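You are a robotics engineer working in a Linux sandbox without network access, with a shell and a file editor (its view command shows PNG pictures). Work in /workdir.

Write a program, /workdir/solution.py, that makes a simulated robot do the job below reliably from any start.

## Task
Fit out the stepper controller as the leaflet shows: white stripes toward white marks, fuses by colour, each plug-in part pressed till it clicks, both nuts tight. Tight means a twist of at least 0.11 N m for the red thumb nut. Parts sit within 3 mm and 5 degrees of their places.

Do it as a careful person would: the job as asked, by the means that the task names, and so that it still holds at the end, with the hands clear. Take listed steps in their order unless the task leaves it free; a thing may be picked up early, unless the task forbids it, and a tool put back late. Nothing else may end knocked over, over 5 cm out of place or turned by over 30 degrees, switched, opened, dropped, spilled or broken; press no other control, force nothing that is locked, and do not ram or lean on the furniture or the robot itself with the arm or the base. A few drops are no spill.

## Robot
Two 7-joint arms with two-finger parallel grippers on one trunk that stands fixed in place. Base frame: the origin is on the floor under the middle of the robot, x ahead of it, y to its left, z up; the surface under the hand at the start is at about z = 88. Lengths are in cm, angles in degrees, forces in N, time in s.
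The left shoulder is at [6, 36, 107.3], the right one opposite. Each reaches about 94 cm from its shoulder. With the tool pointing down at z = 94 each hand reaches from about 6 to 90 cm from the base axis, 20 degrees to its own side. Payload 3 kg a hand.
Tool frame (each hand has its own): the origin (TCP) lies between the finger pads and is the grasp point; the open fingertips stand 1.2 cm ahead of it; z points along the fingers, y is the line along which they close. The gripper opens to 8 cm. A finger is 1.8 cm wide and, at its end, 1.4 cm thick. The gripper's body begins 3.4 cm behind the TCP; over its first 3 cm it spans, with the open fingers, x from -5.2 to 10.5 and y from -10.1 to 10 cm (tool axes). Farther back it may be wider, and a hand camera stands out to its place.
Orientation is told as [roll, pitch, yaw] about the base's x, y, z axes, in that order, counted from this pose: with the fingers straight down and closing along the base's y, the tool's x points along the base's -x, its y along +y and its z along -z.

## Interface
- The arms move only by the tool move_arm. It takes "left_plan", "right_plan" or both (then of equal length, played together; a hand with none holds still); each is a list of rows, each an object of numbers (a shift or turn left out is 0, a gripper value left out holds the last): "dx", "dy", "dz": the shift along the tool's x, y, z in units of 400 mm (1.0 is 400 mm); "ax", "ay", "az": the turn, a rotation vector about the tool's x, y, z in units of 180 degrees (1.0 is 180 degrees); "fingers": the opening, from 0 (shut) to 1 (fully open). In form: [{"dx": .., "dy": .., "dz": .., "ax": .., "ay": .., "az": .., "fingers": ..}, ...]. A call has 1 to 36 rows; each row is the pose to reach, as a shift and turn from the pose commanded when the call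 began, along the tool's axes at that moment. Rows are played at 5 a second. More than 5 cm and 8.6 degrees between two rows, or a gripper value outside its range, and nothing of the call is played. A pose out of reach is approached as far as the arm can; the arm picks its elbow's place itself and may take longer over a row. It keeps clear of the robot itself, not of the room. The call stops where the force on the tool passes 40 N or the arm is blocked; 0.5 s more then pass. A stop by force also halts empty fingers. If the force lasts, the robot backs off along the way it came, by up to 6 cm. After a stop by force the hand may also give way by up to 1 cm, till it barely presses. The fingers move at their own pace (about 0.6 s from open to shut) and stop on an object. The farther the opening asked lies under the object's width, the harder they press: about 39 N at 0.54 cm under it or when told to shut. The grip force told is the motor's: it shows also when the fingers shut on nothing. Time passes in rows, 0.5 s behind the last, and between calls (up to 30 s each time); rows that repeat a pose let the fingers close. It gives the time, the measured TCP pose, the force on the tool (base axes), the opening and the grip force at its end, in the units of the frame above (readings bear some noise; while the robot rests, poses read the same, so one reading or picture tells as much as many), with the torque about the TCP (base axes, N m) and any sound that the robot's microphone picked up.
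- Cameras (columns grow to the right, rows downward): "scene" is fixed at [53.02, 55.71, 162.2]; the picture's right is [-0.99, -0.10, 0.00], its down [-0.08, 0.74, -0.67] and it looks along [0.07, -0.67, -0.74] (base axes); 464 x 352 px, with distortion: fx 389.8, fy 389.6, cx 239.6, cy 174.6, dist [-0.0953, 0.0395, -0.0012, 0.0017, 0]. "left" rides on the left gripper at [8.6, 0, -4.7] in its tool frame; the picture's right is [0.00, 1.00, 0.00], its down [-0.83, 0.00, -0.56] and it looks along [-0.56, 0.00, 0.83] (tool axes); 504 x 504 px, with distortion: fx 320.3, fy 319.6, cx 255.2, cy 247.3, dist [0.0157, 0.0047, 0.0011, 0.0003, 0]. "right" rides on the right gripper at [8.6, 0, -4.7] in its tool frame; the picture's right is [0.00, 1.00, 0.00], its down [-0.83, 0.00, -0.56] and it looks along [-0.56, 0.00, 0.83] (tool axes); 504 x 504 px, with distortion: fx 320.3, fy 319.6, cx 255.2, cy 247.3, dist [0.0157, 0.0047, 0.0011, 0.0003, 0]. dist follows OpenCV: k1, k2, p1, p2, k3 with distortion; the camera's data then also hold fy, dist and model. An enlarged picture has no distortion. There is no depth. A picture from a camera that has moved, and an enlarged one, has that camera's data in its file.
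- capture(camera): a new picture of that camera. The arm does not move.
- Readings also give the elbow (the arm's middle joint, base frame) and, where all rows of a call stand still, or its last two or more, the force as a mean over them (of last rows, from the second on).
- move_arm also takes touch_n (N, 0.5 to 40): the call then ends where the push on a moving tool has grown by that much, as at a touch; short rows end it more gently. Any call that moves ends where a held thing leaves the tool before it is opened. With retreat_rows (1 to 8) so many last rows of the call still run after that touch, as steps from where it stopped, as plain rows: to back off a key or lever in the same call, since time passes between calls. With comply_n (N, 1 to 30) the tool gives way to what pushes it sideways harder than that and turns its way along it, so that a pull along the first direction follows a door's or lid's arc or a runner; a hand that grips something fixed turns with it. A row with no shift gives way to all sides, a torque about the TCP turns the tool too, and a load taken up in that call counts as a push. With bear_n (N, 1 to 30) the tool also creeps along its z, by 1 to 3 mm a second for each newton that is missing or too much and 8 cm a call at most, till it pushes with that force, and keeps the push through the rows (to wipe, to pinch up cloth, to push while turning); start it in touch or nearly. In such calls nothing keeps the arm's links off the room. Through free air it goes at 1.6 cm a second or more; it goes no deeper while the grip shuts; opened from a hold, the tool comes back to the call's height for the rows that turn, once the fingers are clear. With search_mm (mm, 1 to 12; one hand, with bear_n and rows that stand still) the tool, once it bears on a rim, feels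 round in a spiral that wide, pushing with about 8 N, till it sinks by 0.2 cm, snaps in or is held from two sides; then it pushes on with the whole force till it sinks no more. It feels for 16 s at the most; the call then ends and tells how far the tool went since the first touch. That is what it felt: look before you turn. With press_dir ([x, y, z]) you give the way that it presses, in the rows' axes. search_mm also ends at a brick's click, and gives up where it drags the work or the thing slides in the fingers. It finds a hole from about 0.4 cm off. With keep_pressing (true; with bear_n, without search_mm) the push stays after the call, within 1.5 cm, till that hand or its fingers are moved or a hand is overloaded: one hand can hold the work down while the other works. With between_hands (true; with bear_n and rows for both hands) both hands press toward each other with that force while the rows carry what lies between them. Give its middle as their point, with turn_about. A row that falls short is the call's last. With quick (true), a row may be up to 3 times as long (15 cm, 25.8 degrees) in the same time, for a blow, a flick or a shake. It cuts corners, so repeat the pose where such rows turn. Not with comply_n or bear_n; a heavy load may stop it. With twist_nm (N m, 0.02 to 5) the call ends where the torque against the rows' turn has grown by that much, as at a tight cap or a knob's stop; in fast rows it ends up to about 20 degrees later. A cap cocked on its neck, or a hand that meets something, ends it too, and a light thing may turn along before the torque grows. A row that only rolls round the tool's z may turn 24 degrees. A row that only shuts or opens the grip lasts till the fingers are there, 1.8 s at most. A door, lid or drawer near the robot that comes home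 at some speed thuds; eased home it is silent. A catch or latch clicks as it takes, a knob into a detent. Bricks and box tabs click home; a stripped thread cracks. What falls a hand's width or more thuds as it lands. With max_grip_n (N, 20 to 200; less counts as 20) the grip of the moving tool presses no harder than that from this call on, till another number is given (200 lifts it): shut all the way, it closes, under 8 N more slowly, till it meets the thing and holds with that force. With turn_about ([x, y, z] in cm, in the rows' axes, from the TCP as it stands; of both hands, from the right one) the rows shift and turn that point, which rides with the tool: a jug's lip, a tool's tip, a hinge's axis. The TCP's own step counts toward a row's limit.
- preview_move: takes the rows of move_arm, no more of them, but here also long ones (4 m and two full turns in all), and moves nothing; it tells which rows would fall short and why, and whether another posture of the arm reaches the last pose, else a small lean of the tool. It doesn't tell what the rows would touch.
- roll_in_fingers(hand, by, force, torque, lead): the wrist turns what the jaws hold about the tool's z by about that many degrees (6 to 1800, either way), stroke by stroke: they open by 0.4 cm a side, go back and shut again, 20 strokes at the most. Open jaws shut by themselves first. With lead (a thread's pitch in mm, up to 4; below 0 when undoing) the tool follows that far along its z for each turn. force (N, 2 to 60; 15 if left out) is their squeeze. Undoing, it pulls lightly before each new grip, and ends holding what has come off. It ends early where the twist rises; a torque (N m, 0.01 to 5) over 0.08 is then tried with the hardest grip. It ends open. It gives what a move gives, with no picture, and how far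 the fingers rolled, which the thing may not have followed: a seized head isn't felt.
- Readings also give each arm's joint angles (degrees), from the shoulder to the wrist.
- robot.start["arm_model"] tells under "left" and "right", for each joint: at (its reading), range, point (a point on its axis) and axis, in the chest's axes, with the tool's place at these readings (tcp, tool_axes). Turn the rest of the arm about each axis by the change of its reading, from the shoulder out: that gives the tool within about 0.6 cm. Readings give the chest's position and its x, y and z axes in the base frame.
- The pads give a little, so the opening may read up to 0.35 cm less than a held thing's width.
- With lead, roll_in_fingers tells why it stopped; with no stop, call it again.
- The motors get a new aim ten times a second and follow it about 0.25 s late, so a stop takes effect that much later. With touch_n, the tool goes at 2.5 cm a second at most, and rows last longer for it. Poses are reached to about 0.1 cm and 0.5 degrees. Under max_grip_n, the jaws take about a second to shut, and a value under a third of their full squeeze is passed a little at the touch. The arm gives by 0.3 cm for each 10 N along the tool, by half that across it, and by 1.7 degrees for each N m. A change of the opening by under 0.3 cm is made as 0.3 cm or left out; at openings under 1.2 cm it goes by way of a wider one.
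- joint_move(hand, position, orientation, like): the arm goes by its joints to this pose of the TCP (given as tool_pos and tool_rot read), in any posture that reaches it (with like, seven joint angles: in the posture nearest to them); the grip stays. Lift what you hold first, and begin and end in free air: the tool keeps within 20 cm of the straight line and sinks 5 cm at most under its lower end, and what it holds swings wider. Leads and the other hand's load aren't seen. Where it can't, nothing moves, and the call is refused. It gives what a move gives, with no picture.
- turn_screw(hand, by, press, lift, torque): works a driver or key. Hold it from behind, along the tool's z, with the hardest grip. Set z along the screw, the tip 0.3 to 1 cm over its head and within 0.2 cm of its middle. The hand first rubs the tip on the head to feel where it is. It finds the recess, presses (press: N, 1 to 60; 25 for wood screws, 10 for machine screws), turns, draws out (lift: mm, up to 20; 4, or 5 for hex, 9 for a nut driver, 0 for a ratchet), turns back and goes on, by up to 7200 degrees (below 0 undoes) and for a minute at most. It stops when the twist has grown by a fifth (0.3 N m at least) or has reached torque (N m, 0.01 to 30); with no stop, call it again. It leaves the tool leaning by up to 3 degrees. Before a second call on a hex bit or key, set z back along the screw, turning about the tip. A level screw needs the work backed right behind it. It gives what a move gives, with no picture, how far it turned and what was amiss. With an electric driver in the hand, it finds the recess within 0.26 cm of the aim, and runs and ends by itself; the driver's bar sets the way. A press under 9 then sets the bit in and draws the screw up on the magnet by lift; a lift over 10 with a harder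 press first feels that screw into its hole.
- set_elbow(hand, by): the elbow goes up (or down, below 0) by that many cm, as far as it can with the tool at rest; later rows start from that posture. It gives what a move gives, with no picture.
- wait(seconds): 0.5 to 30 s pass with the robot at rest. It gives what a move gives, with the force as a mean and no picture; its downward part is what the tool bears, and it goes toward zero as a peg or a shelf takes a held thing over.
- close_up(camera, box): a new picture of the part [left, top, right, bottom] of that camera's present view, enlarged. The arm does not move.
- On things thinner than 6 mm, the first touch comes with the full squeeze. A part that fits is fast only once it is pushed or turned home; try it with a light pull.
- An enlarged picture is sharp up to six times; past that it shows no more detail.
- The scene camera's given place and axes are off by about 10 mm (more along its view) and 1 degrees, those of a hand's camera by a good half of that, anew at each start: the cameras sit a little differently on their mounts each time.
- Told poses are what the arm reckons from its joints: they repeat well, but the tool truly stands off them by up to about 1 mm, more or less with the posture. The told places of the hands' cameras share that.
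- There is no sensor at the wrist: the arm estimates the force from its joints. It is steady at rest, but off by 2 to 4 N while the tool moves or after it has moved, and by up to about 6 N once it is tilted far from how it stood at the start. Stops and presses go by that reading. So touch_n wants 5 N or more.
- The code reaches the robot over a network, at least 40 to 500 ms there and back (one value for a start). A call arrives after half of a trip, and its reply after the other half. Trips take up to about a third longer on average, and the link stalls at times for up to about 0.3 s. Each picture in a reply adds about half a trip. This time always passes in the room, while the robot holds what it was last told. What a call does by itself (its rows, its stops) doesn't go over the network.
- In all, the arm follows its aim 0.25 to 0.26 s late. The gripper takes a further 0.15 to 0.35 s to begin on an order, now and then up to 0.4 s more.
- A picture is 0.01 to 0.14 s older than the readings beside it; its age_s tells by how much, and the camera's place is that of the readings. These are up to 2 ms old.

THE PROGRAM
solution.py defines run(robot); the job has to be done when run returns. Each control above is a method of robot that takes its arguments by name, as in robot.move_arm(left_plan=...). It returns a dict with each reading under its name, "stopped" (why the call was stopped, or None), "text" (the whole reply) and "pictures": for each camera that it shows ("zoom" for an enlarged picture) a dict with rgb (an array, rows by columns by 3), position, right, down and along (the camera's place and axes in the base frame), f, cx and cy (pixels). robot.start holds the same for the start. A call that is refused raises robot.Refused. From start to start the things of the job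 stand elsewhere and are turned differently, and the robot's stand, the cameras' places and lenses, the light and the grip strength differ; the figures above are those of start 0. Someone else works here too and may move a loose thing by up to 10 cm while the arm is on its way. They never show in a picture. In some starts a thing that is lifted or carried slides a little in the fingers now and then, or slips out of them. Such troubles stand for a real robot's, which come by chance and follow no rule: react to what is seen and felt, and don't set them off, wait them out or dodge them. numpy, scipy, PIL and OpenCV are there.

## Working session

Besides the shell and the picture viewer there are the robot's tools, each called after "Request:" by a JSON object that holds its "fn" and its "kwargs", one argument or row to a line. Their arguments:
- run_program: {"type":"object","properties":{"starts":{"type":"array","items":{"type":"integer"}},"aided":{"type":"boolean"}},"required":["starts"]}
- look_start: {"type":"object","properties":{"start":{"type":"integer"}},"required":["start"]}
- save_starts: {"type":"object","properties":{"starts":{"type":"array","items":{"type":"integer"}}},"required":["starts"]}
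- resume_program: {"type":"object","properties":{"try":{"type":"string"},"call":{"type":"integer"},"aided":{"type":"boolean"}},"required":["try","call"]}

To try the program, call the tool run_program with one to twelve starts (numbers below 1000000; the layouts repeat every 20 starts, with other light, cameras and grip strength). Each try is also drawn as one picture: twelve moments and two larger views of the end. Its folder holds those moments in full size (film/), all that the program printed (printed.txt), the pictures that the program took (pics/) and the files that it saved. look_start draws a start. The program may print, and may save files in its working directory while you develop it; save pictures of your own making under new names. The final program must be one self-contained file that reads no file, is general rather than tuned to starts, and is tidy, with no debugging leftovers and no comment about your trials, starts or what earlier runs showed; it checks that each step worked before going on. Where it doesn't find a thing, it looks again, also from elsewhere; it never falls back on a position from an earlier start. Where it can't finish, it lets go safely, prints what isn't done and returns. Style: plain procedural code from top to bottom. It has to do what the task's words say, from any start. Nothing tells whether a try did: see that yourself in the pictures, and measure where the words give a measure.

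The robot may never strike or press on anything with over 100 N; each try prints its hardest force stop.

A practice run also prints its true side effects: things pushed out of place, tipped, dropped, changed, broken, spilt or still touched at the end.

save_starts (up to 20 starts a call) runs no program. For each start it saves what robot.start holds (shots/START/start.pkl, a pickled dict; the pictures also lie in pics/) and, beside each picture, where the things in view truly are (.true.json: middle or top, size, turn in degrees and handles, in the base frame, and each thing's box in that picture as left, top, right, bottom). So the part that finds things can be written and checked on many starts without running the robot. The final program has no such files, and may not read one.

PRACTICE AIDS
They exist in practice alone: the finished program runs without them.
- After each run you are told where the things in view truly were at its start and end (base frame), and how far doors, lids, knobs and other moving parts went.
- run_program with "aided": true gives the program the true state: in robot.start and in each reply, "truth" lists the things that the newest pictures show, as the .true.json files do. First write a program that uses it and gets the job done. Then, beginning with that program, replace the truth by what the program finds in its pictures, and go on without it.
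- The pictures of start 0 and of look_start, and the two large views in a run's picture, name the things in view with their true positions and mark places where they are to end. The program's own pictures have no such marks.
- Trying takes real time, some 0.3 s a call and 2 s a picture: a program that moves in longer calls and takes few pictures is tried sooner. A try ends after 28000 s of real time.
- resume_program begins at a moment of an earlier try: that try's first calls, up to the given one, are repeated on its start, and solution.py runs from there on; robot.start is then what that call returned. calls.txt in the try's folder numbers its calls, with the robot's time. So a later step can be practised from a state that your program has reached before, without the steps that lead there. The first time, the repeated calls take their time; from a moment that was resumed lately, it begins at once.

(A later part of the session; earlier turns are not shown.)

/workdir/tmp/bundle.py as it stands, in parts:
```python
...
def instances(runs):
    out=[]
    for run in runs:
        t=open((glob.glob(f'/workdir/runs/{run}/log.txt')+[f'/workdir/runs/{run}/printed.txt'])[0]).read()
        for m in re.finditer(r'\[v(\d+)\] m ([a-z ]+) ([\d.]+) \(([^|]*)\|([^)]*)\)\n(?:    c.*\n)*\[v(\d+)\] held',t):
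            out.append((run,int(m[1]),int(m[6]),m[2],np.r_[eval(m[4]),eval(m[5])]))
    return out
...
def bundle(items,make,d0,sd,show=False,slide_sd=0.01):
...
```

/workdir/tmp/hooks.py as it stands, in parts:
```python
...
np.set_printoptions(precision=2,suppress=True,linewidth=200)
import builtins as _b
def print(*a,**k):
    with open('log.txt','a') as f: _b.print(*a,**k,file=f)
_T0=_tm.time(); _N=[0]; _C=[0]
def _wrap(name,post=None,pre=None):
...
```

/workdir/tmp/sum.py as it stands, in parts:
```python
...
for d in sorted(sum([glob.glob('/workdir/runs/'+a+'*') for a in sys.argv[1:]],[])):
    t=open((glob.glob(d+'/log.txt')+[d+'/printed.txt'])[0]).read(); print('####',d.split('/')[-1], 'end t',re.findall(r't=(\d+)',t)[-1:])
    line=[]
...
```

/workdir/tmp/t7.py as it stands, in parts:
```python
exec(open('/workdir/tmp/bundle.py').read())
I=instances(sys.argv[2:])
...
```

```bash
cd /workdir && python3 tmp/sum.py 017 && python3 - <<'E'
p='/workdir/tmp/hooks.py'; s=open(p).read()
if 'log.txt' not in s:
    s=s.replace("_T0=_tm.time()","import builtins as _b\ndef print(*a,**k):\n    with open('log.txt','a') as f: _b.print(*a,**k,file=f)\n_T0=_tm.time()",1)
    open(p,'w').write(s)
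for p in ('/workdir/tmp/sum.py','/workdir/tmp/bundle.py'):
    s=open(p).read()
    s=s.replace("open(d+'/printed.txt')","open((glob.glob(d+'/log.txt')+[d+'/printed.txt'])[0])").replace("open(f'/workdir/runs/{run}/printed.txt')","open((glob.glob(f'/workdir/runs/{run}/log.txt')+[f'/workdir/runs/{run}/printed.txt'])[0])")
    open(p,'w').write(s)
E
```

```text
#### 017_start21 end t ['1075']
ter:l 6:.52 18:.06! | ter:l 6:.19 18:.17 30:.05! | ter:l 6:.14 18:.12 30:.05! | ter:l 6:.56 18:.51 30:-.08! | kno: <Not done: no knob was found> | mod:l 6:.52 18:.03! | dri:r 6:.60 18:.57 30:.56 30S:.09! | dri:l 6:.46 18:-.04! | dri:l 6:.11 18:-.00! | dri:l 6:.15 18:.13 30:-.01! | rfu:r 6:.61 18:.58 30:.01! | bfu:r 6:.56 18:.52 30:.50 30S:.03! | yfu:r 6:.52 18:.52 30:.03! | rel:r 6:.55 18:.34 30:.03! | rel:r 6:.54 18:.29 30:-.00! | pil:r 5:.02 | pil:l 5:.00 | bri:r 5:.08 | nut:r SLID(0.53>0.83 0.02,0.05,0.09 p-0.0) 5:.50 | nut:r 5:.49
#### 017_start25 end t ['1064']
ter:l 6:.15 18:.13 30:.02! | ter:l 6:.55 18:.55 30:.54 30S:.04! | ter:l 6:.17 18:.07! | ter:l 6:.52 18:.07! | kno:r 6:.83 18:.15 30:.03! | mod:l 6:.57 18:.54 30:-.01! | dri:l 6:.21 18:.19 30:.06! | dri:l 6:.17 18:.06! | dri:l 6:.57 18:.56 30:-.24! | dri:l 6:.14 18:.12 30:.01! | rfu:r 6:.72 18:.66 30:.60 30S:.15! | bfu:r 6:.65 18:.57 30:.54 30S:.06! | yfu:r 6:.69 18:.17! | rel:r 6:.64 18:.46 30:.06! | rel:r 6:.63 18:.41 30:.07! | pil:r 5:.07 | pil:l 5:.05 | bri:l lowboard(0.17) 5:.04 | nut:r 5:1.04 10S:.50 | nut:r 5:.47
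#### 017_start26 end t ['1108']
ter:lr 6:.57 18:.08! | ter:r 6:.21 18:.08! | ter:r 6:.55 18:.08! | ter:l 6:.50 18:.02! | kno:r 6:.33 18:.01! | mod:l 6:.64 18:.59 30:-.07! | dri:r 6:.22 18:.18 30:.07! | dri:r 6:.16 18:.02! | dri:r 6:.60 18:.59 30:.59 30S:.11! | dri:l 6:.16 18:.03! | rfu:r lowheld(0.17) 6:.55 18:.49 30:.48 30S:.47 30:.46 lowheld(0.00) 6:.56 18:.29 30:-.04! | bfu:r 6:.64 18:.56 30:.51 30S:.08! | yfu:r 6:.59 18:.50 30:.48 30S:.06! | rel:r 6:.65 18:.42 30:.05! | rel:r 6:.63 18:.38 30:.03! | pil:r 5:-.00 | pil:l 5:.09 | bri:r 5:.00 | nut:r 5:.49 | nut:r 5:.45
#### 017_start27 end t ['1019']
ter:l 6:.20 18:.07! | ter:l 6:.52 18:.07! | ter:l 6:.17 18:.07! | ter:l 6:.13 18:.01! | kno:r 6:.11 18:.08 30:-.03! | mod:l 6:.55 18:.53 30:.01 40N! | dri:r 6:.18 18:.17 30:.04! | dri:rl <the driver is no longer where it was> 6:.45 18:-.01! | dri:l 6:.55 18:.50 30:.00! | dri:ll 4:-3.67 6:.55 18:.09! | rfu:r lowheld(0.00) 6:.54 18:.25 30:.00! | bfu:r 6:.46 18:-.00! | yfu:r 6:.55 18:.51 30:.00! | rel:r 6:.60 18:.36 30:.08! | rel:r 6:.61 18:.43 30:.03! | pil:r 5:.00 | pil:l 5:2.87 10S:.05 | bri:r 5:.11 | nut:r 5:.50 | nut:r 5:.52
#### 017_start28 end t ['986']
ter:l 6:.54 18:.06! | ter:l 6:.14 18:.02! | ter:l 6:.16 18:.02! | ter:l 6:.15 18:.13 30:.03! | kno:r 6:.13 18:.01! | mod:l 6:.50 18:.03! | dri:l 6:.50 18:.02! | dri:l SLID(0.56>0.79 0.05,0.03,-0.11 p-0.8) 6:-.08! | dri:l 6:-.05! | dri:l 6:.12 18:-.00! | rfu:r 6:.62 18:.58 30:.53 30S:.09! | bfu:r 6:.63 18:.57 30:.05! | yfu:r 6:.54 18:.49 30:.46 30S:-.02! | rel:r 6:.56 18:.40 30:.03! | rel:r 6:.56 18:.38 30:.05! | pil:r 5:.01 | pil:l 5:-.00 | bri:l 5:.14 | nut:r 5:.47 | nut:r 5:.44
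#### 017_start29 end t ['943']
ter:l 6:.11 18:.10 30:.03! | ter:l 6:.61 18:.57 30:.57 30S:.07! | ter:l 6:.16 18:.15 30:.03! | ter:l 6:.21 18:.09! | kno:r 6:.17 18:.05! | mod:l 6:.55 18:.49 30:-.02! | dri:l 6:.50 18:.02! | dri:l 6:.11 18:-.02! | dri:l 6:.12 18:.01! | dri:l 6:.48 18:-.02! | rfu:l 6:.54 18:.53 30:-.01! | bfu:l 6:.59 18:.04! | yfu:r 6:.55 18:.51 30:-.03! | rel:r 6:.57 18:.41 30:.05! | rel:r 6:.54 18:.19 30:.03! | pil:r SLID(0.36>0.65 -0.04,0.00,-0.09 p-0.5) 5:.05 | pil:l 5:.02 | bri:l lowboard(0.18) 5:-.02 | nut:l 5:.48 | nut:r 5:.46
#### 017_start30 end t ['1008']
ter:l 6:.18 18:.15 30:.07! | ter:l 6:.16 18:.15 30:.03! | ter:l 6:.15 18:.14 30:.03! | ter:l 6:.54 18:.08! | kno:r 6:1.07 18:.15 30:.02! | mod:l 6:.61 18:.53 30:-.03! | dri:l 6:.59 18:.11! | dri:l 6:.61 18:.60 30:.58 30S:.03! | dri:l 6:.51 18:.46 30:-.21! | dri:l 6:.15 18:.13 30:.02! | rfu:r 6:.55 18:.54 30:-.00! | bfu:r 6:.68 18:.54 30:.02! | yfu:r 6:.52 18:.50 30:-.02! | rel:r 6:.67 18:.49 30:.08! | rel:r 6:.61 18:.47 30:.01! | pil:r 5:.03 | pil:l 5:.01 | bri:l 5:-.00 | nut:r 5:.44 | nut:r 5:.50
#### 017_start32 end t ['1019']
ter:l 6:.20 18:.18 30:.06! | ter:l 6:.52 18:.04! | ter:l 6:.59 18:.50 30:-.07! | ter:lll <the terminal block is no longer where it was> 4:-3.85 6:.17 18:.05! | kno:r SLID(0.41>0.56 0.00,0.03,0.09 p0.2) 6:1.04 18:.10 30:-.20! | mod:l 6:.58 18:.53 30:-.05! | dri:r 6:.12 18:.10 30:.01! | dri:l 6:.57 18:.56 30:.55 30S:.08! | dri:l 6:.13 18:.11 30:-.02! | dri:l 6:.12 18:.10 30:.01! | rfu:r 6:.51 18:.50 30:.01! | bfu:r 6:.51 18:.29 30:-.03! | yfu:r 6:.50 18:.04! | rel:r 6:.54 18:.37 30:.03! | rel:r 6:.57 18:.41 30:.04! | pil:r 5:-.01 | pil:l 5:.01 | bri:r 5:.00 | nut:r 5:.49 | nut:r 5:.50
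```

```bash
cd /workdir && ls && wc -l src/*.py && cat build.sh && cat src/a_model.py
```

```text
__pycache__
build.sh
pics
runs
shots
solution.py
src
start0
tmp
  135 src/a_model.py
  266 src/b_vision.py
  145 src/c_motion.py
   71 src/d_board.py
   88 src/e_search.py
  105 src/f_planning.py
  199 src/g_handling.py
   28 src/z_job.py
 1037 total
#!/bin/bash
# ./build.sh [dev [extra.py]]
cd /workdir; cat src/[a-z]_*.py > solution.py
if [ "$1" = dev ]; then cat tmp/hooks.py >> solution.py; [ -n "$2" ] && cat $2 >> solution.py; fi
python3 -m py_compile solution.py
"""Fits out the stepper controller in the order of its leaflet.

Lengths are in cm and poses are 4 x 4 matrices. The board's frame has its origin in the middle of the
circuit board's top, x along the rows of sockets and y from the fuses to the terminal blocks. A part's
frame has its origin under its foot, with the white stripe toward -y.
"""
from collections import namedtuple

import cv2
import numpy as np
from numpy.linalg import inv, norm
from scipy.optimize import least_squares
from scipy.spatial.transform import Rotation

# A box, or with depth 0 a cylinder; with no height it is a print.
Solid = namedtuple("Solid", "x y width depth bottom top colour", defaults=[None])

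COLUMNS = (5.1, 1.7, -1.7, -5.1)
FUSES = {"red": -7.4, "blue": -4.4, "yellow": -1.4}
STUDS = [Solid(x, 0.3, 0.49, 0, 0, 4.5) for x in (-8, 8)]
SOCKETS = ([Solid(x, 4.4, 2.08, 1.18, 0, 0.7, "green") for x in COLUMNS]
           + [Solid(x, 0.3, 1.58, 2.08, 0, 0.7) for x in COLUMNS]
           + [Solid(x, -3.9, 1.93, 0.72, 0, 0.7, shade) for shade, x in FUSES.items()]
           + [Solid(x, -3.9, 1.58, 1.98, 0, 0.7) for x in (1.8, 5.0)]
           + [Solid(-8, 3.9, 1.68, 3.08, 0, 0.7), Solid(8.1, -3.9, 1.29, 1.29, 0, 0.68), Solid(8.1, -3.9, 0.6, 0, 0.68, 1.75)])
MARKS = ([Solid(x, 3.55, 1.82, 0.32, 0, 0, "white") for x in COLUMNS]
         + [Solid(x, -1.05, 1.42, 0.37, 0, 0, "white") for x in COLUMNS]
         + [Solid(-8, 2.05, 1.52, 0.37, 0, 0, "white")])
BOARD = MARKS + SOCKETS + STUDS + [Solid(8.2, y, 0.8, 0, 0, 0.6) for y in (3.5, 4.9)]
TRAY_X, TRAY_Y, TRAY_Z, TABLE_Z = 28.7, (-6.45, 13.0), -3.75, -6.15
HOUSING = [Solid(0, 0, 19.6, 12.4, TRAY_Z, 0)]
TRAY = [Solid(0, sum(TRAY_Y) / 2, 2 * TRAY_X, TRAY_Y[1] - TRAY_Y[0], TABLE_Z, TRAY_Z)]

# Each colour's hue in degrees, and the least saturation that counts.
HUES = {"red": (1, 0.2), "orange": (20, 0.2), "yellow": (50, 0.2), "green": (131, 0.14), "board": (213, 0.2),
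        "blue": (225, 0.2), "purple": (267, 0.11)}

SHAPES = {
    "terminal block": [Solid(0, 0, 1.6, 0.7, 0, 0.58), Solid(0, 0, 2.03, 1.18, 0.58, 1.87, "green"),
                       Solid(0, -0.45, 1.92, 0.25, 1.89, 1.89, "white")]
                      + [Solid(x, 0.07, 0.345, 0, 1.89, 1.89) for x in (-0.75, -0.25, 0.25, 0.75)],
    "driver": [Solid(0, 0, 1.1, 1.6, 0, 0.58), Solid(0, 0, 1.53, 2.09, 0.58, 0.75, "purple"),
               Solid(0, 0.15, 1.29, 1.4, 0.75, 0.94), Solid(0, -0.87, 1.4, 0.3, 0.75, 0.9, "white")]
              + [Solid(x * 0.29, 0.15, 0.125, 1.4, 0.94, 1.96) for x in range(-2, 3)],
    "module": [Solid(0, 0, 1.2, 2.6, 0, 0.58), Solid(0, 0, 1.8, 3.19, 0.58, 0.74, "dark"),
               Solid(0, 0.25, 1.44, 1.98, 0.74, 1.53), Solid(0, -1.31, 1.5, 0.4, 0.74, 1.03, "white")],
    "knob": [Solid(0, 0, 1.8, 0, 0, 1.5, "dark"), Solid(0, 0, 1.59, 0, 1.5, 1.6), Solid(0, 0, 1.31, 0, 1.6, 1.6)],
    "relay": [Solid(0, 0, 1.1, 1.5, 0, 0.59), Solid(0, 0, 1.51, 1.93, 0.59, 2.11, "orange")],
    "pillar": [Solid(0, 0, 1.4, 0, 0, 3.0, "pale"), Solid(0, 0, 0.65, 0, 3.0, 3.0)],
    "nut": [Solid(0, 0, 1.2, 0, 0, 0.3), Solid(0, 0, 1.6, 0, 0.3, 1.2, "red"), Solid(0, 0, 0.64, 0, 1.2, 1.2)],
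    "bridge": [Solid(0, 0, 18, 3.41, 0, 0.3)]
              + [Solid(x, 0, 2.99, 2.99, 0.3, 1.28, "dark") for x in (-3.4, 3.4)]
              + [Solid(x, 0, 2.78, 0, 1.28, 1.28) for x in (-3.4, 3.4)]
              + [Solid(x, 0, 0.58, 0, 0.3, 0.3) for x in (-8, 8)],
    **{shade + " fuse": [Solid(0, 0, 1.81, 0.52, 0.56, 1.8, shade)] for shade in FUSES},
}

# colour, area: the patch that a part shows from above. period: the turn after which it looks the same, 0 if round.
# rest: its foot's height on the tray. entry: how far above its seat it first meets the board's counterpart.
# hold: where the fingertips go (x, y, z). widths: what the jaws span along its y and its x.
Part = namedtuple("Part", "colour area period rest entry hold widths")
PARTS = {
    "terminal block": Part("green", (0.6, 7), 360, 0, 0.65, (0, 0, 1.0), (1.15, 2.07)),
    "driver": Part("purple", (0.05, 5), 360, 0, 0.65, (0, 0.15, 1.1), (1.4, 1.3)),
    "relay": Part("orange", (1.5, 10), 180, 0, 0.65, (0, 0, 1.1), (1.95, 1.55)),
    "nut": Part("red", (0.6, 6), 0, 0, 1.3, (0, 0, 0.4), (1.6, 1.6)),
    "red fuse": Part("red", (0.3, 5), 180, 0.07, 0.65, (0, 0, 0.9), (0.5, 1.89)),
    "blue fuse": Part("blue", (0.3, 5), 180, 0.07, 0.65, (0, 0, 0.9), (0.5, 1.89)),
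    "yellow fuse": Part("yellow", (0.3, 5), 180, 0.07, 0.65, (0, 0, 0.9), (0.5, 1.89)),
    "pillar": Part("dark", (0.03, 0.7), 0, 0, 4.6, (0, 0, 1.8), (1.4, 1.4)),
    "knob": Part("dark", (0.6, 9), 0, 0, 1.2, (0, 0, 0.6), (1.8, 1.8)),
    "module": Part("dark", (0.3, 12), 360, 0, 0.65, (0, 0.25, 1.14), (1.96, 1.46)),
    "bridge": Part("dark", (4, 25), 180, 0.8, 1.6, (3.4, 0, 0.55), (3.0, 3.0)),
}

# The leaflet's steps: each part with its seat (x, y, z) on the board.
STEPS = ([("terminal block", (x, 4.4, 0.1)) for x in COLUMNS]
         + [("knob", (8.1, -3.9, 0.72)), ("module", (-8, 3.9, 0.1))]
         + [("driver", (x, 0.3, 0.1)) for x in COLUMNS]
         + [(shade + " fuse", (x, -3.9, 0.1)) for shade, x in FUSES.items()]
         + [("relay", (x, -3.9, 0.1)) for x in (1.8, 5.0)]
         + [("pillar", (x, 0.3, 0)) for x in (8, -8)]
         + [("bridge", (0, 0.3, 3.0))]
         + [("nut", (x, 0.3, 3.3)) for x in (-8, 8)])

SHOULDERS = {"left": np.array([6.0, 36.0, 107.3]), "right": np.array([6.0, -36.0, 107.3])}
SIDE = {"left": 1, "right": -1}
DOWN = np.diag([-1.0, 1.0, -1.0, 1.0])
MOUNT = np.array([[0, -0.8268, -0.5625, 8.56], [1, 0, 0, 0], [0, -0.5625, 0.8268, -4.7], [0, 0, 0, 1]])
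TIP = 1.2
ARM_REACH = 70.9

state = {}


class Failed(Exception):
    """A step did not work out."""


# ---------------------------------------------------------------- poses

def flat(x=0.0, y=0.0, z=0.0, yaw=0.0):
    """A shift with a turn about z, in degrees."""
    return nudge([x, y, z, 0, 0, yaw])


def nudge(vector):
    """The pose of a shift and a rotation vector in degrees."""
    pose = np.eye(4)
    pose[:3, :3] = Rotation.from_rotvec(vector[3:6], degrees=True).as_matrix()
    pose[:3, 3] = vector[:3]
    return pose


def unfold(pose):
    """The shift and the rotation vector of a pose."""
    return np.r_[pose[:3, 3], Rotation.from_matrix(pose[:3, :3]).as_rotvec(degrees=True)]


def carry(pose, points):
    return np.asarray(points, float) @ pose[:3, :3].T + pose[:3, 3]


def raised(pose, height):
    return flat(z=height) @ pose


def yaw_of(pose):
    return np.degrees(np.arctan2(-pose[0, 1], pose[1, 1]))


def wrapped(angle, period=360):
    return (angle + period / 2) % period - period / 2
```

```bash
cd /workdir && cat src/b_vision.py src/c_motion.py
```

```text
# ---------------------------------------------------------------- matching shapes to pictures

def told_camera(picture):
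    u, _, vt = np.linalg.svd(np.stack([picture["right"], picture["down"], picture["along"]], 1))
    pose = np.eye(4)
    pose[:3, :3], pose[:3, 3] = u @ vt, picture["position"]
    return pose


def make_view(picture, hand):
    rgb = (np.asarray(picture["rgb"]) * state[hand]["gains"]).astype(np.float32)
    told = told_camera(picture)
    return {"told": told, "camera": told @ state[hand]["mount"], "f": picture["f"], "rgb": rgb,
            "centre": np.array([picture["cx"], picture["cy"]]), "size": np.array(rgb.shape[1::-1]),
            "tones": cv2.GaussianBlur(np.log(rgb + 40) * 100, (0, 0), 1.0), "maps": {}}


def project(view, points):
    seen = carry(inv(view["camera"]), points)
    return seen[..., :2] / np.maximum(seen[..., 2:], 0.5) * view["f"] + view["centre"]


def in_picture(view, pixels):
    return ((pixels > 3) & (pixels < view["size"] - 4)).all(-1)


def pixels_per_cm(view, pose):
    return view["f"] / max(carry(inv(view["camera"]), pose[:3, 3])[2], 5)


def sample(image, pixels):
    pixels = pixels.astype(np.float32)
    return cv2.remap(image, pixels[..., 0], pixels[..., 1], cv2.INTER_LINEAR)


def hidden(points, eye, solids):
    """Which points lie behind or inside the solids, as seen from the eye."""
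    skin = 0.015
    ray = eye - points
    ray = np.where(abs(ray) < 1e-9, 1e-9, ray)
    behind = np.zeros(len(points), bool)
    for x, y, width, depth, bottom, top, _ in solids:
        if top == bottom:
            continue
        ends = (np.array([[bottom + skin], [top - skin]]) - points[:, 2]) / ray[:, 2]
        enter, leave = np.maximum(ends.min(0), 0), np.minimum(ends.max(0), 1)
        start = points[:, :2] - [x, y]
        if depth:
            half = np.array([width, depth]) / 2 - skin
            ends = np.stack([-half - start, half - start]) / ray[:, :2]
            first, last = ends.min(0).max(1), ends.max(0).min(1)
        else:
            a, b = (ray[:, :2] ** 2).sum(1), (start * ray[:, :2]).sum(1)
            root = np.sqrt(np.maximum(b * b - a * ((start ** 2).sum(1) - (width / 2 - skin) ** 2), 0))
            first, last = (-b - root) / a, (-b + root) / a
        behind |= np.maximum(enter, first) < np.minimum(leave, last)
    return behind


def visible(view, solids, pose, points, blockers):
    eye = view["camera"][:3, 3]
    world = carry(pose, points)
    keep = in_picture(view, project(view, world))
    for place, others in [(pose, solids), *blockers]:
        back = inv(place)
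        keep[keep] = ~hidden(carry(back, world[keep]), carry(back, eye), others)
    return keep


def outline(view, solids, pose, gap, blockers=()):
    """Points along the edges of a shape that are in sight, and the edges' directions, in its frame."""
    eye = carry(inv(pose), view["camera"][:3, 3])
    points, ways, lines = [], [], []
    for x, y, width, depth, bottom, top, _ in solids:
        if depth:
            corners = np.array([[-1, -1], [1, -1], [1, 1], [-1, 1]]) * [width / 2, depth / 2] + [x, y]
            lines += [((*corners[k - 1], z), (*corners[k], z)) for z in {bottom, top} for k in range(4)]
        else:
            angle = np.linspace(0, 2 * np.pi, int(np.pi * width / gap) + 3, endpoint=False)
            for z in {bottom, top}:
                points.append(np.c_[np.cos(angle), np.sin(angle), 0 * angle] * width / 2 + [x, y, z])
                ways.append(np.c_[-np.sin(angle), np.cos(angle), 0 * angle])
            spread = np.arccos(min(1, width / 2 / np.hypot(eye[0] - x, eye[1] - y)))
            angle = np.arctan2(eye[1] - y, eye[0] - x) + np.array([spread, -spread])
            corners = np.c_[np.cos(angle), np.sin(angle)] * width / 2 + [x, y]
        if top > bottom:
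            lines += [((*corner, bottom), (*corner, top)) for corner in corners]
    for start, end in np.array(lines).reshape(-1, 2, 3):
        length = norm(end - start)
        count = max(2, round(length / gap))
        points.append(start + np.arange(1, count)[:, None] / count * (end - start))
        ways.append(np.tile((end - start) / length, (count - 1, 1)))
    points, ways = np.vstack(points), np.vstack(ways)
    keep = visible(view, solids, pose, points, blockers)
    return points[keep], ways[keep]


def paintwork(view, solids, pose, blockers=()):
    """For each colour of a shape, evenly spread points of that colour that are in sight, in its frame."""
    eye = carry(inv(pose), view["camera"][:3, 3])
    chance = np.random.default_rng(0)
    spots = {}
    for x, y, width, depth, bottom, top, colour in solids:
        if colour is None:
            continue
        middle, size = np.array([x, y, (top + bottom) / 2]), np.array([width, depth or width, top - bottom])
        sight = (eye - middle) / norm(eye - middle)
        areas = np.roll(size, 1) * np.roll(size, 2) * abs(sight)
        faces = np.repeat([0, 1, 2], np.round(areas * min(100, 240 / areas.sum())).astype(int))
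        points = chance.uniform(-0.5, 0.5, (len(faces), 3)) * np.maximum(size - 0.08, 0)
        points[np.arange(len(faces)), faces] = np.copysign(size / 2, sight)[faces]
        if not depth:
            points[:, :2] /= np.maximum(norm(points[:, :2], axis=1, keepdims=True) / (width / 2), 1)
        spots.setdefault(colour, []).append(points + middle)
    spots = {colour: np.vstack(points) for colour, points in spots.items()}
    return {colour: points[visible(view, solids, pose, points, blockers)] for colour, points in spots.items()}


def colour_map(view, colour):
    """How well each pixel suits a colour, from 0 to 1."""
    if colour not in view["maps"]:
        hue, richness, light = cv2.split(cv2.cvtColor(cv2.GaussianBlur(view["rgb"], (0, 0), 0.8), cv2.COLOR_RGB2HSV))
        if colour in HUES:
            middle, least = HUES[colour]
            suits = np.exp(-0.5 * (wrapped(hue - middle) / 14) ** 2) * np.clip(richness / least - 1, 0, 1)
        else:
            small = cv2.resize(light, (63, 63), interpolation=cv2.INTER_AREA).astype(np.uint8)
            ratio = light / (cv2.resize(cv2.medianBlur(small, 31), light.shape[::-1]) + 1.0)
            low, high = {"dark": (0.75, 0.5), "white": (1.0, 1.3), "pale": (0.55, 0.95)}[colour]
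            suits = np.clip((ratio - low) / (high - low), 0, 1)
            if colour != "dark":
                suits = suits * np.clip(3 - richness * 9, 0, 1)
        view["maps"][colour] = suits.astype(np.float32)
    return view["maps"][colour]


def edge_map(view, blur):
    """The picture's edges as vectors of twice their angle, spread over so many pixels."""
    blur = max(1.0, round(blur * 2) / 2)
    if blur not in view["maps"]:
        gx, gy = (cv2.Sobel(view["tones"], cv2.CV_32F, *order) / 8 for order in ((1, 0), (0, 1)))
        doubled = np.dstack([(gx * gx - gy * gy).mean(2), 2 * (gx * gy).mean(2)])
        power = norm(doubled, axis=2) + 1e-6
        floor = max(0.7, 3 * np.sqrt(np.median(power)))
        ridge = cv2.Canny((gx * 50).astype(np.int16), (gy * 50).astype(np.int16), 35 * floor, 60 * floor,
                          L2gradient=True) > 0
        field = doubled * (ridge / (power + floor ** 2))[..., None]
        field = cv2.GaussianBlur(field.astype(np.float32), (0, 0), blur) * blur * 2.5
        view["maps"][blur] = field / np.maximum(norm(field, axis=2, keepdims=True), 1)
    return view["maps"][blur]


def edge_normals(view, pose, points, ways):
    pixels = project(view, carry(pose, points))
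    along = project(view, carry(pose, points + 0.01 * ways)) - pixels
    return pixels, along[:, ::-1] * [-1, 1] / (norm(along, axis=1, keepdims=True) + 1e-9)


def moved(pose, anchor, change):
    """The pose after a shift and turn that are told in the anchor's frame."""
    return anchor @ nudge(change) @ inv(anchor) @ pose


def scores(view, solids, pose, anchor, changes, blur, blockers=()):
    """How well the shape's edges and its colours suit the picture after each of these small changes."""
    points, ways = outline(view, solids, pose, max(0.12, blur * 2) * (1.5 if len(solids) > 12 else 1), blockers)
    if len(points) < 15:
        return np.zeros((2, len(changes)))
    tweaked = [moved(pose, anchor, step) for step in np.eye(6) * 0.1]

    def shifted(spots):
        pixels = project(view, carry(pose, spots))
        slopes = np.stack([project(view, carry(other, spots)) - pixels for other in tweaked]) * 10
        return pixels.astype(np.float32) + np.tensordot(changes.astype(np.float32), slopes.astype(np.float32), 1)

    nx, ny = edge_normals(view, pose, points, ways)[1].T
    found = sample(edge_map(view, blur * pixels_per_cm(view, pose)), shifted(points))
    edges = (found[..., 0] @ (nx * nx - ny * ny) + found[..., 1] @ (2 * nx * ny)) / len(points)
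    colours, weights = [np.zeros(len(changes))], [1e-6]
    for colour, spots in paintwork(view, solids, pose, blockers).items():
        if len(spots):
            colours.append(sample(colour_map(view, colour), shifted(spots[::1 + len(spots) // 60])).mean(1))
            weights.append(min(len(spots), 20))
    return np.array([edges, np.average(colours, 0, weights)])


def merit(view, solids, pose, blockers=()):
    """How well a shape at this pose suits the picture, up to 1."""
    edges, colours = scores(view, solids, pose, pose, np.zeros((1, 6)), 0.035, blockers)[:, 0]
    return max(edges, 0) * (0.3 + 0.7 * colours)


def nearest_edges(view, pose, points, ways, reach):
    """For each point the best edge within so many pixels: its place, the way across it, and a weight."""
    pixels, normals = edge_normals(view, pose, points, ways)
    steps = np.arange(-reach - 1.5, reach + 1.6, 0.5)
    line = pixels[:, None] + steps[:, None] * normals[:, None]
    tones = sample(view["tones"], line)
    slope = norm(tones[:, 2:] - tones[:, :-2], axis=2)
    before, middle, after, steps = slope[:, :-2], slope[:, 1:-1], slope[:, 2:], steps[2:-2]
    peaks = np.where((middle >= after) & (middle > before) & in_picture(view, line[:, 2:-2]), middle, 0)
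    best = (np.arange(len(points)), (np.sqrt(peaks) * np.exp(-1.4 * (steps / reach) ** 2)).argmax(1))
    offset = steps[best[1]] + np.clip(0.25 * (before - after)[best]
                                      / np.minimum((before - 2 * middle + after)[best], -1e-6), -0.5, 0.5)
    return pixels + offset[:, None] * normals, normals, np.clip((peaks[best] - 1.5) / 5, 0, 1)


def fit(view, solids, pose, doubt, blockers=(), anchor=None, expected=None):
    """Moves a pose, by a millimetre or so, till the shape's edges lie on the picture's.

    doubt tells how far it may be from the expected pose along and about each axis of the anchor.
    """
    scale = pixels_per_cm(view, pose)
    anchor = flat(*pose[:3, 3]) if anchor is None else anchor
    expected = pose if expected is None else expected
    doubt = np.maximum(doubt, 1e-3)
    change = unfold(inv(anchor) @ pose @ inv(expected) @ anchor)
    for reach in (0.08, 0.06, 0.04, 0.04):
        points, ways = outline(view, solids, pose, 0.15 if len(solids) > 12 else 0.08, blockers)
        if len(points) < 15:
            break
        reach = max(2.0, reach * scale)
        targets, normals, weights = nearest_edges(view, pose, points, ways, reach)
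        weights = weights / (0.012 * scale) * np.sqrt((2 * len(solids) + 20) / len(points))

        def misses(vector):
            across = ((project(view, carry(moved(expected, anchor, vector), points)) - targets) * normals).sum(1)
            soft = reach / 3 * np.sign(across) * np.sqrt(np.log1p((3 * across / reach) ** 2))
            return np.r_[soft * weights, vector / doubt]

        change = least_squares(misses, change, x_scale=doubt, max_nfev=10).x
        pose = moved(expected, anchor, change)
    return pose


def climb(view, solids, pose, spread, blockers=(), anchor=None):
    """Tries ever smaller random changes of a pose and keeps those that suit the picture best."""
    chance = np.random.default_rng(1)
    for blur, share in ((0.08, 1.0), (0.06, 0.6), (0.04, 0.35), (0.03, 0.15)):
        about = flat(*pose[:3, 3]) if anchor is None else anchor
        changes = np.r_[np.zeros((1, 6)), chance.normal(size=(1200, 6)) * spread * share]
        score = [1, 0.5] @ scores(view, solids, pose, about, changes, blur, blockers)
        pose = moved(pose, about, changes[score.argmax()])
    return pose


def slide(view, solids, guesses, span, step=0.1, blockers=()):
    """Slides each guess over a level square and gives (score, pose) where they suit best, best first."""
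    line = np.arange(-span, span + step / 2, step)
    changes = np.array([(x, y, 0, 0, 0, 0) for x in line for y in line])
    rough = []
    for guess in guesses:
        score = [1, 0.5] @ scores(view, solids, guess, flat(*guess[:3, 3]), changes, 0.8 * step, blockers)
        rough.append((score.max(), nudge(changes[score.argmax()]) @ guess))
    return sorted(rough, key=lambda item: -item[0])


def refine(view, solids, poses, spread, blockers=()):
    """Fits each of the rough poses and gives the best as (merit, pose)."""
    found = []
    for pose in poses:
        pose = fit(view, solids, climb(view, solids, pose, spread, blockers), 2 * np.array(spread), blockers)
        found.append((merit(view, solids, pose, blockers), pose))
    return max(found, key=lambda item: item[0])


# ---------------------------------------------------------------- moving and looking

def call(control, **arguments):
    state["reply"] = getattr(state["robot"], control)(**arguments)
    return state["reply"]


def reading(hand):
    pose = np.eye(4)
    pose[:3, :3] = Rotation.from_euler("xyz", state["reply"][hand + "_tool_rot"], degrees=True).as_matrix()
    pose[:3, 3] = state["reply"][hand + "_tool_pos"]
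    return pose @ DOWN


def measured(hand):
    """The tool's pose as read, less the offset that the reading had at the last picture."""
    return reading(hand) @ state[hand]["offset"]


def heard(sound):
    return any(line.startswith("heard") and sound in line for line in state["reply"]["text"].splitlines())


def opening(hand):
    return state["reply"][hand + "_gripper_width"]


def aim(hand):
    return state[hand]["aim"]


def tray_of(hand):
    """The tray's frame as this hand sees it: the pose that the board had at first."""
    return state[hand]["tray"]


def board_of(hand):
    return tray_of(hand) @ state["drift"]


def other(hand):
    return "left" if hand == "right" else "right"


def wrist_turn(hand, pose):
    """The tool's heading, counted within the turn that this wrist can make."""
    middle = -65 * SIDE[hand]
    return middle + wrapped(yaw_of(pose) - middle)


def stretch(hand, pose):
    """How far the wrist lies from the shoulder."""
    axis = pose[:3, 2]
    away = pose[:3, 3] - 20.7 * axis - SHOULDERS[hand]
    return np.hypot(away @ axis, norm(np.cross(away, axis)) - 8.8)


def reachable(hand, pose):
    return stretch(hand, pose) <= ARM_REACH and abs(wrist_turn(hand, pose) + 65 * SIDE[hand]) <= 135


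def drawn_in(hand, pose):
    """The pose, shifted toward the shoulder as far as the arm's length needs."""
    toward = SHOULDERS[hand][:2] - pose[:2, 3]
    while stretch(hand, pose) > ARM_REACH:
        pose = flat(*(0.2 * toward / norm(toward))) @ pose
    return pose


def between(hand, start, end, pace):
    """Poses that lead from start to end, a row apart."""
    first, last = wrist_turn(hand, start), wrist_turn(hand, end)
    lean = unfold(inv(flat(yaw=-first) @ start) @ flat(yaw=-last) @ end) * [0, 0, 0, 1, 1, 1]
    shift = end[:3, 3] - start[:3, 3]
    count = int(max(norm(shift) / pace, (abs(last - first) + norm(lean)) / 8)) + 1
    poses = []
    for share in np.arange(1, count + 1) / count:
        pose = flat(yaw=share * (last - first)) @ start @ nudge(share * lean)
        pose[:3, 3] = start[:3, 3] + share * shift
        poses.append(pose)
    return poses


def move(hand, waypoints, fingers=None, pace=4.0, **options):
    """Leads the tool through the waypoints and lets it come to rest. Tells whether it got to the last one."""
    poses = [aim(hand)]
    for waypoint in waypoints:
        poses += between(hand, poses[-1], waypoint, pace)
    poses += [poses[-1]] * (0 if "bear_n" in options else 3)
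    for first in range(1, len(poses), 36):
        rows = []
        for pose in poses[first:first + 36]:
            change = unfold(inv(aim(hand)) @ pose) / [40, 40, 40, 180, 180, 180]
            rows.append(dict(zip(("dx", "dy", "dz", "ax", "ay", "az"), change.tolist())))
            if fingers is not None:
                rows[-1]["fingers"] = float(np.clip(fingers / 8, 0, 1))
        reply = call("move_arm", **{hand + "_plan": rows}, **options)
        miss = unfold(inv(pose) @ measured(hand))
        if reply["stopped"] or norm(miss[:3]) > 0.6 or norm(miss[3:]) > 3 or "bear_n" in options:
            state[hand]["aim"] = measured(hand)
            return False
        state[hand]["aim"] = pose
    return True


def grip(hand, width, **options):
    move(hand, [aim(hand)], width, **options)
    return opening(hand)


def travel(hand, goal, fingers=None, hanging=TIP, pace=4.0):
    """Goes up, across and down, with what hangs so far under the tool's point above the studs."""
    clear = tray_of(hand)[2, 3] + 5.2 + hanging
    ends = [drawn_in(hand, raised(pose, max(0, clear - pose[2, 3]))) for pose in (aim(hand), goal)]
    if not move(hand, [*ends, goal], fingers, pace):
        raise Failed(f"the {hand} hand did not get where it was sent")


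def park(hand):
    """Takes a hand out of the other's way."""
    rest = flat(36, 46 * SIDE[hand], 116, -45 * SIDE[hand]) @ DOWN
    if norm(aim(hand)[:3, 3] - rest[:3, 3]) > 3:
        move(hand, [drawn_in(hand, raised(aim(hand), max(0, 106 - aim(hand)[2, 3]))), rest])


def camera_pose(heading, lean, target, distance):
    """The tool pose whose camera looks at the target from this far."""
    pose = flat(yaw=heading) @ nudge([0, 0, 0, *lean, 0]) @ DOWN
    pose[:3, 3] = target - carry(pose @ MOUNT, [0, 0, distance])
    return pose


def look(hand, target, half):
    """An enlarged picture of what lies within half cm of the target."""
    lens = state["robot"].start["pictures"][hand]
    seen = carry(inv(aim(hand) @ MOUNT @ state[hand]["mount"]), target)
    size = np.clip(half * lens["f"] / seen[2], 42, 250)
    middle = np.clip(seen[:2] / seen[2] * lens["f"] + [lens["cx"], lens["cy"]], size, 503 - size)
    box = np.r_[middle - size, middle + size].round().astype(int).tolist()
    view = make_view(state["robot"].close_up(camera=hand, box=box)["pictures"]["zoom"], hand)
    view["tool"] = state[hand]["aim"] = view["told"] @ inv(MOUNT)
    state[hand]["offset"] = inv(reading(hand)) @ view["tool"]
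    return view
```

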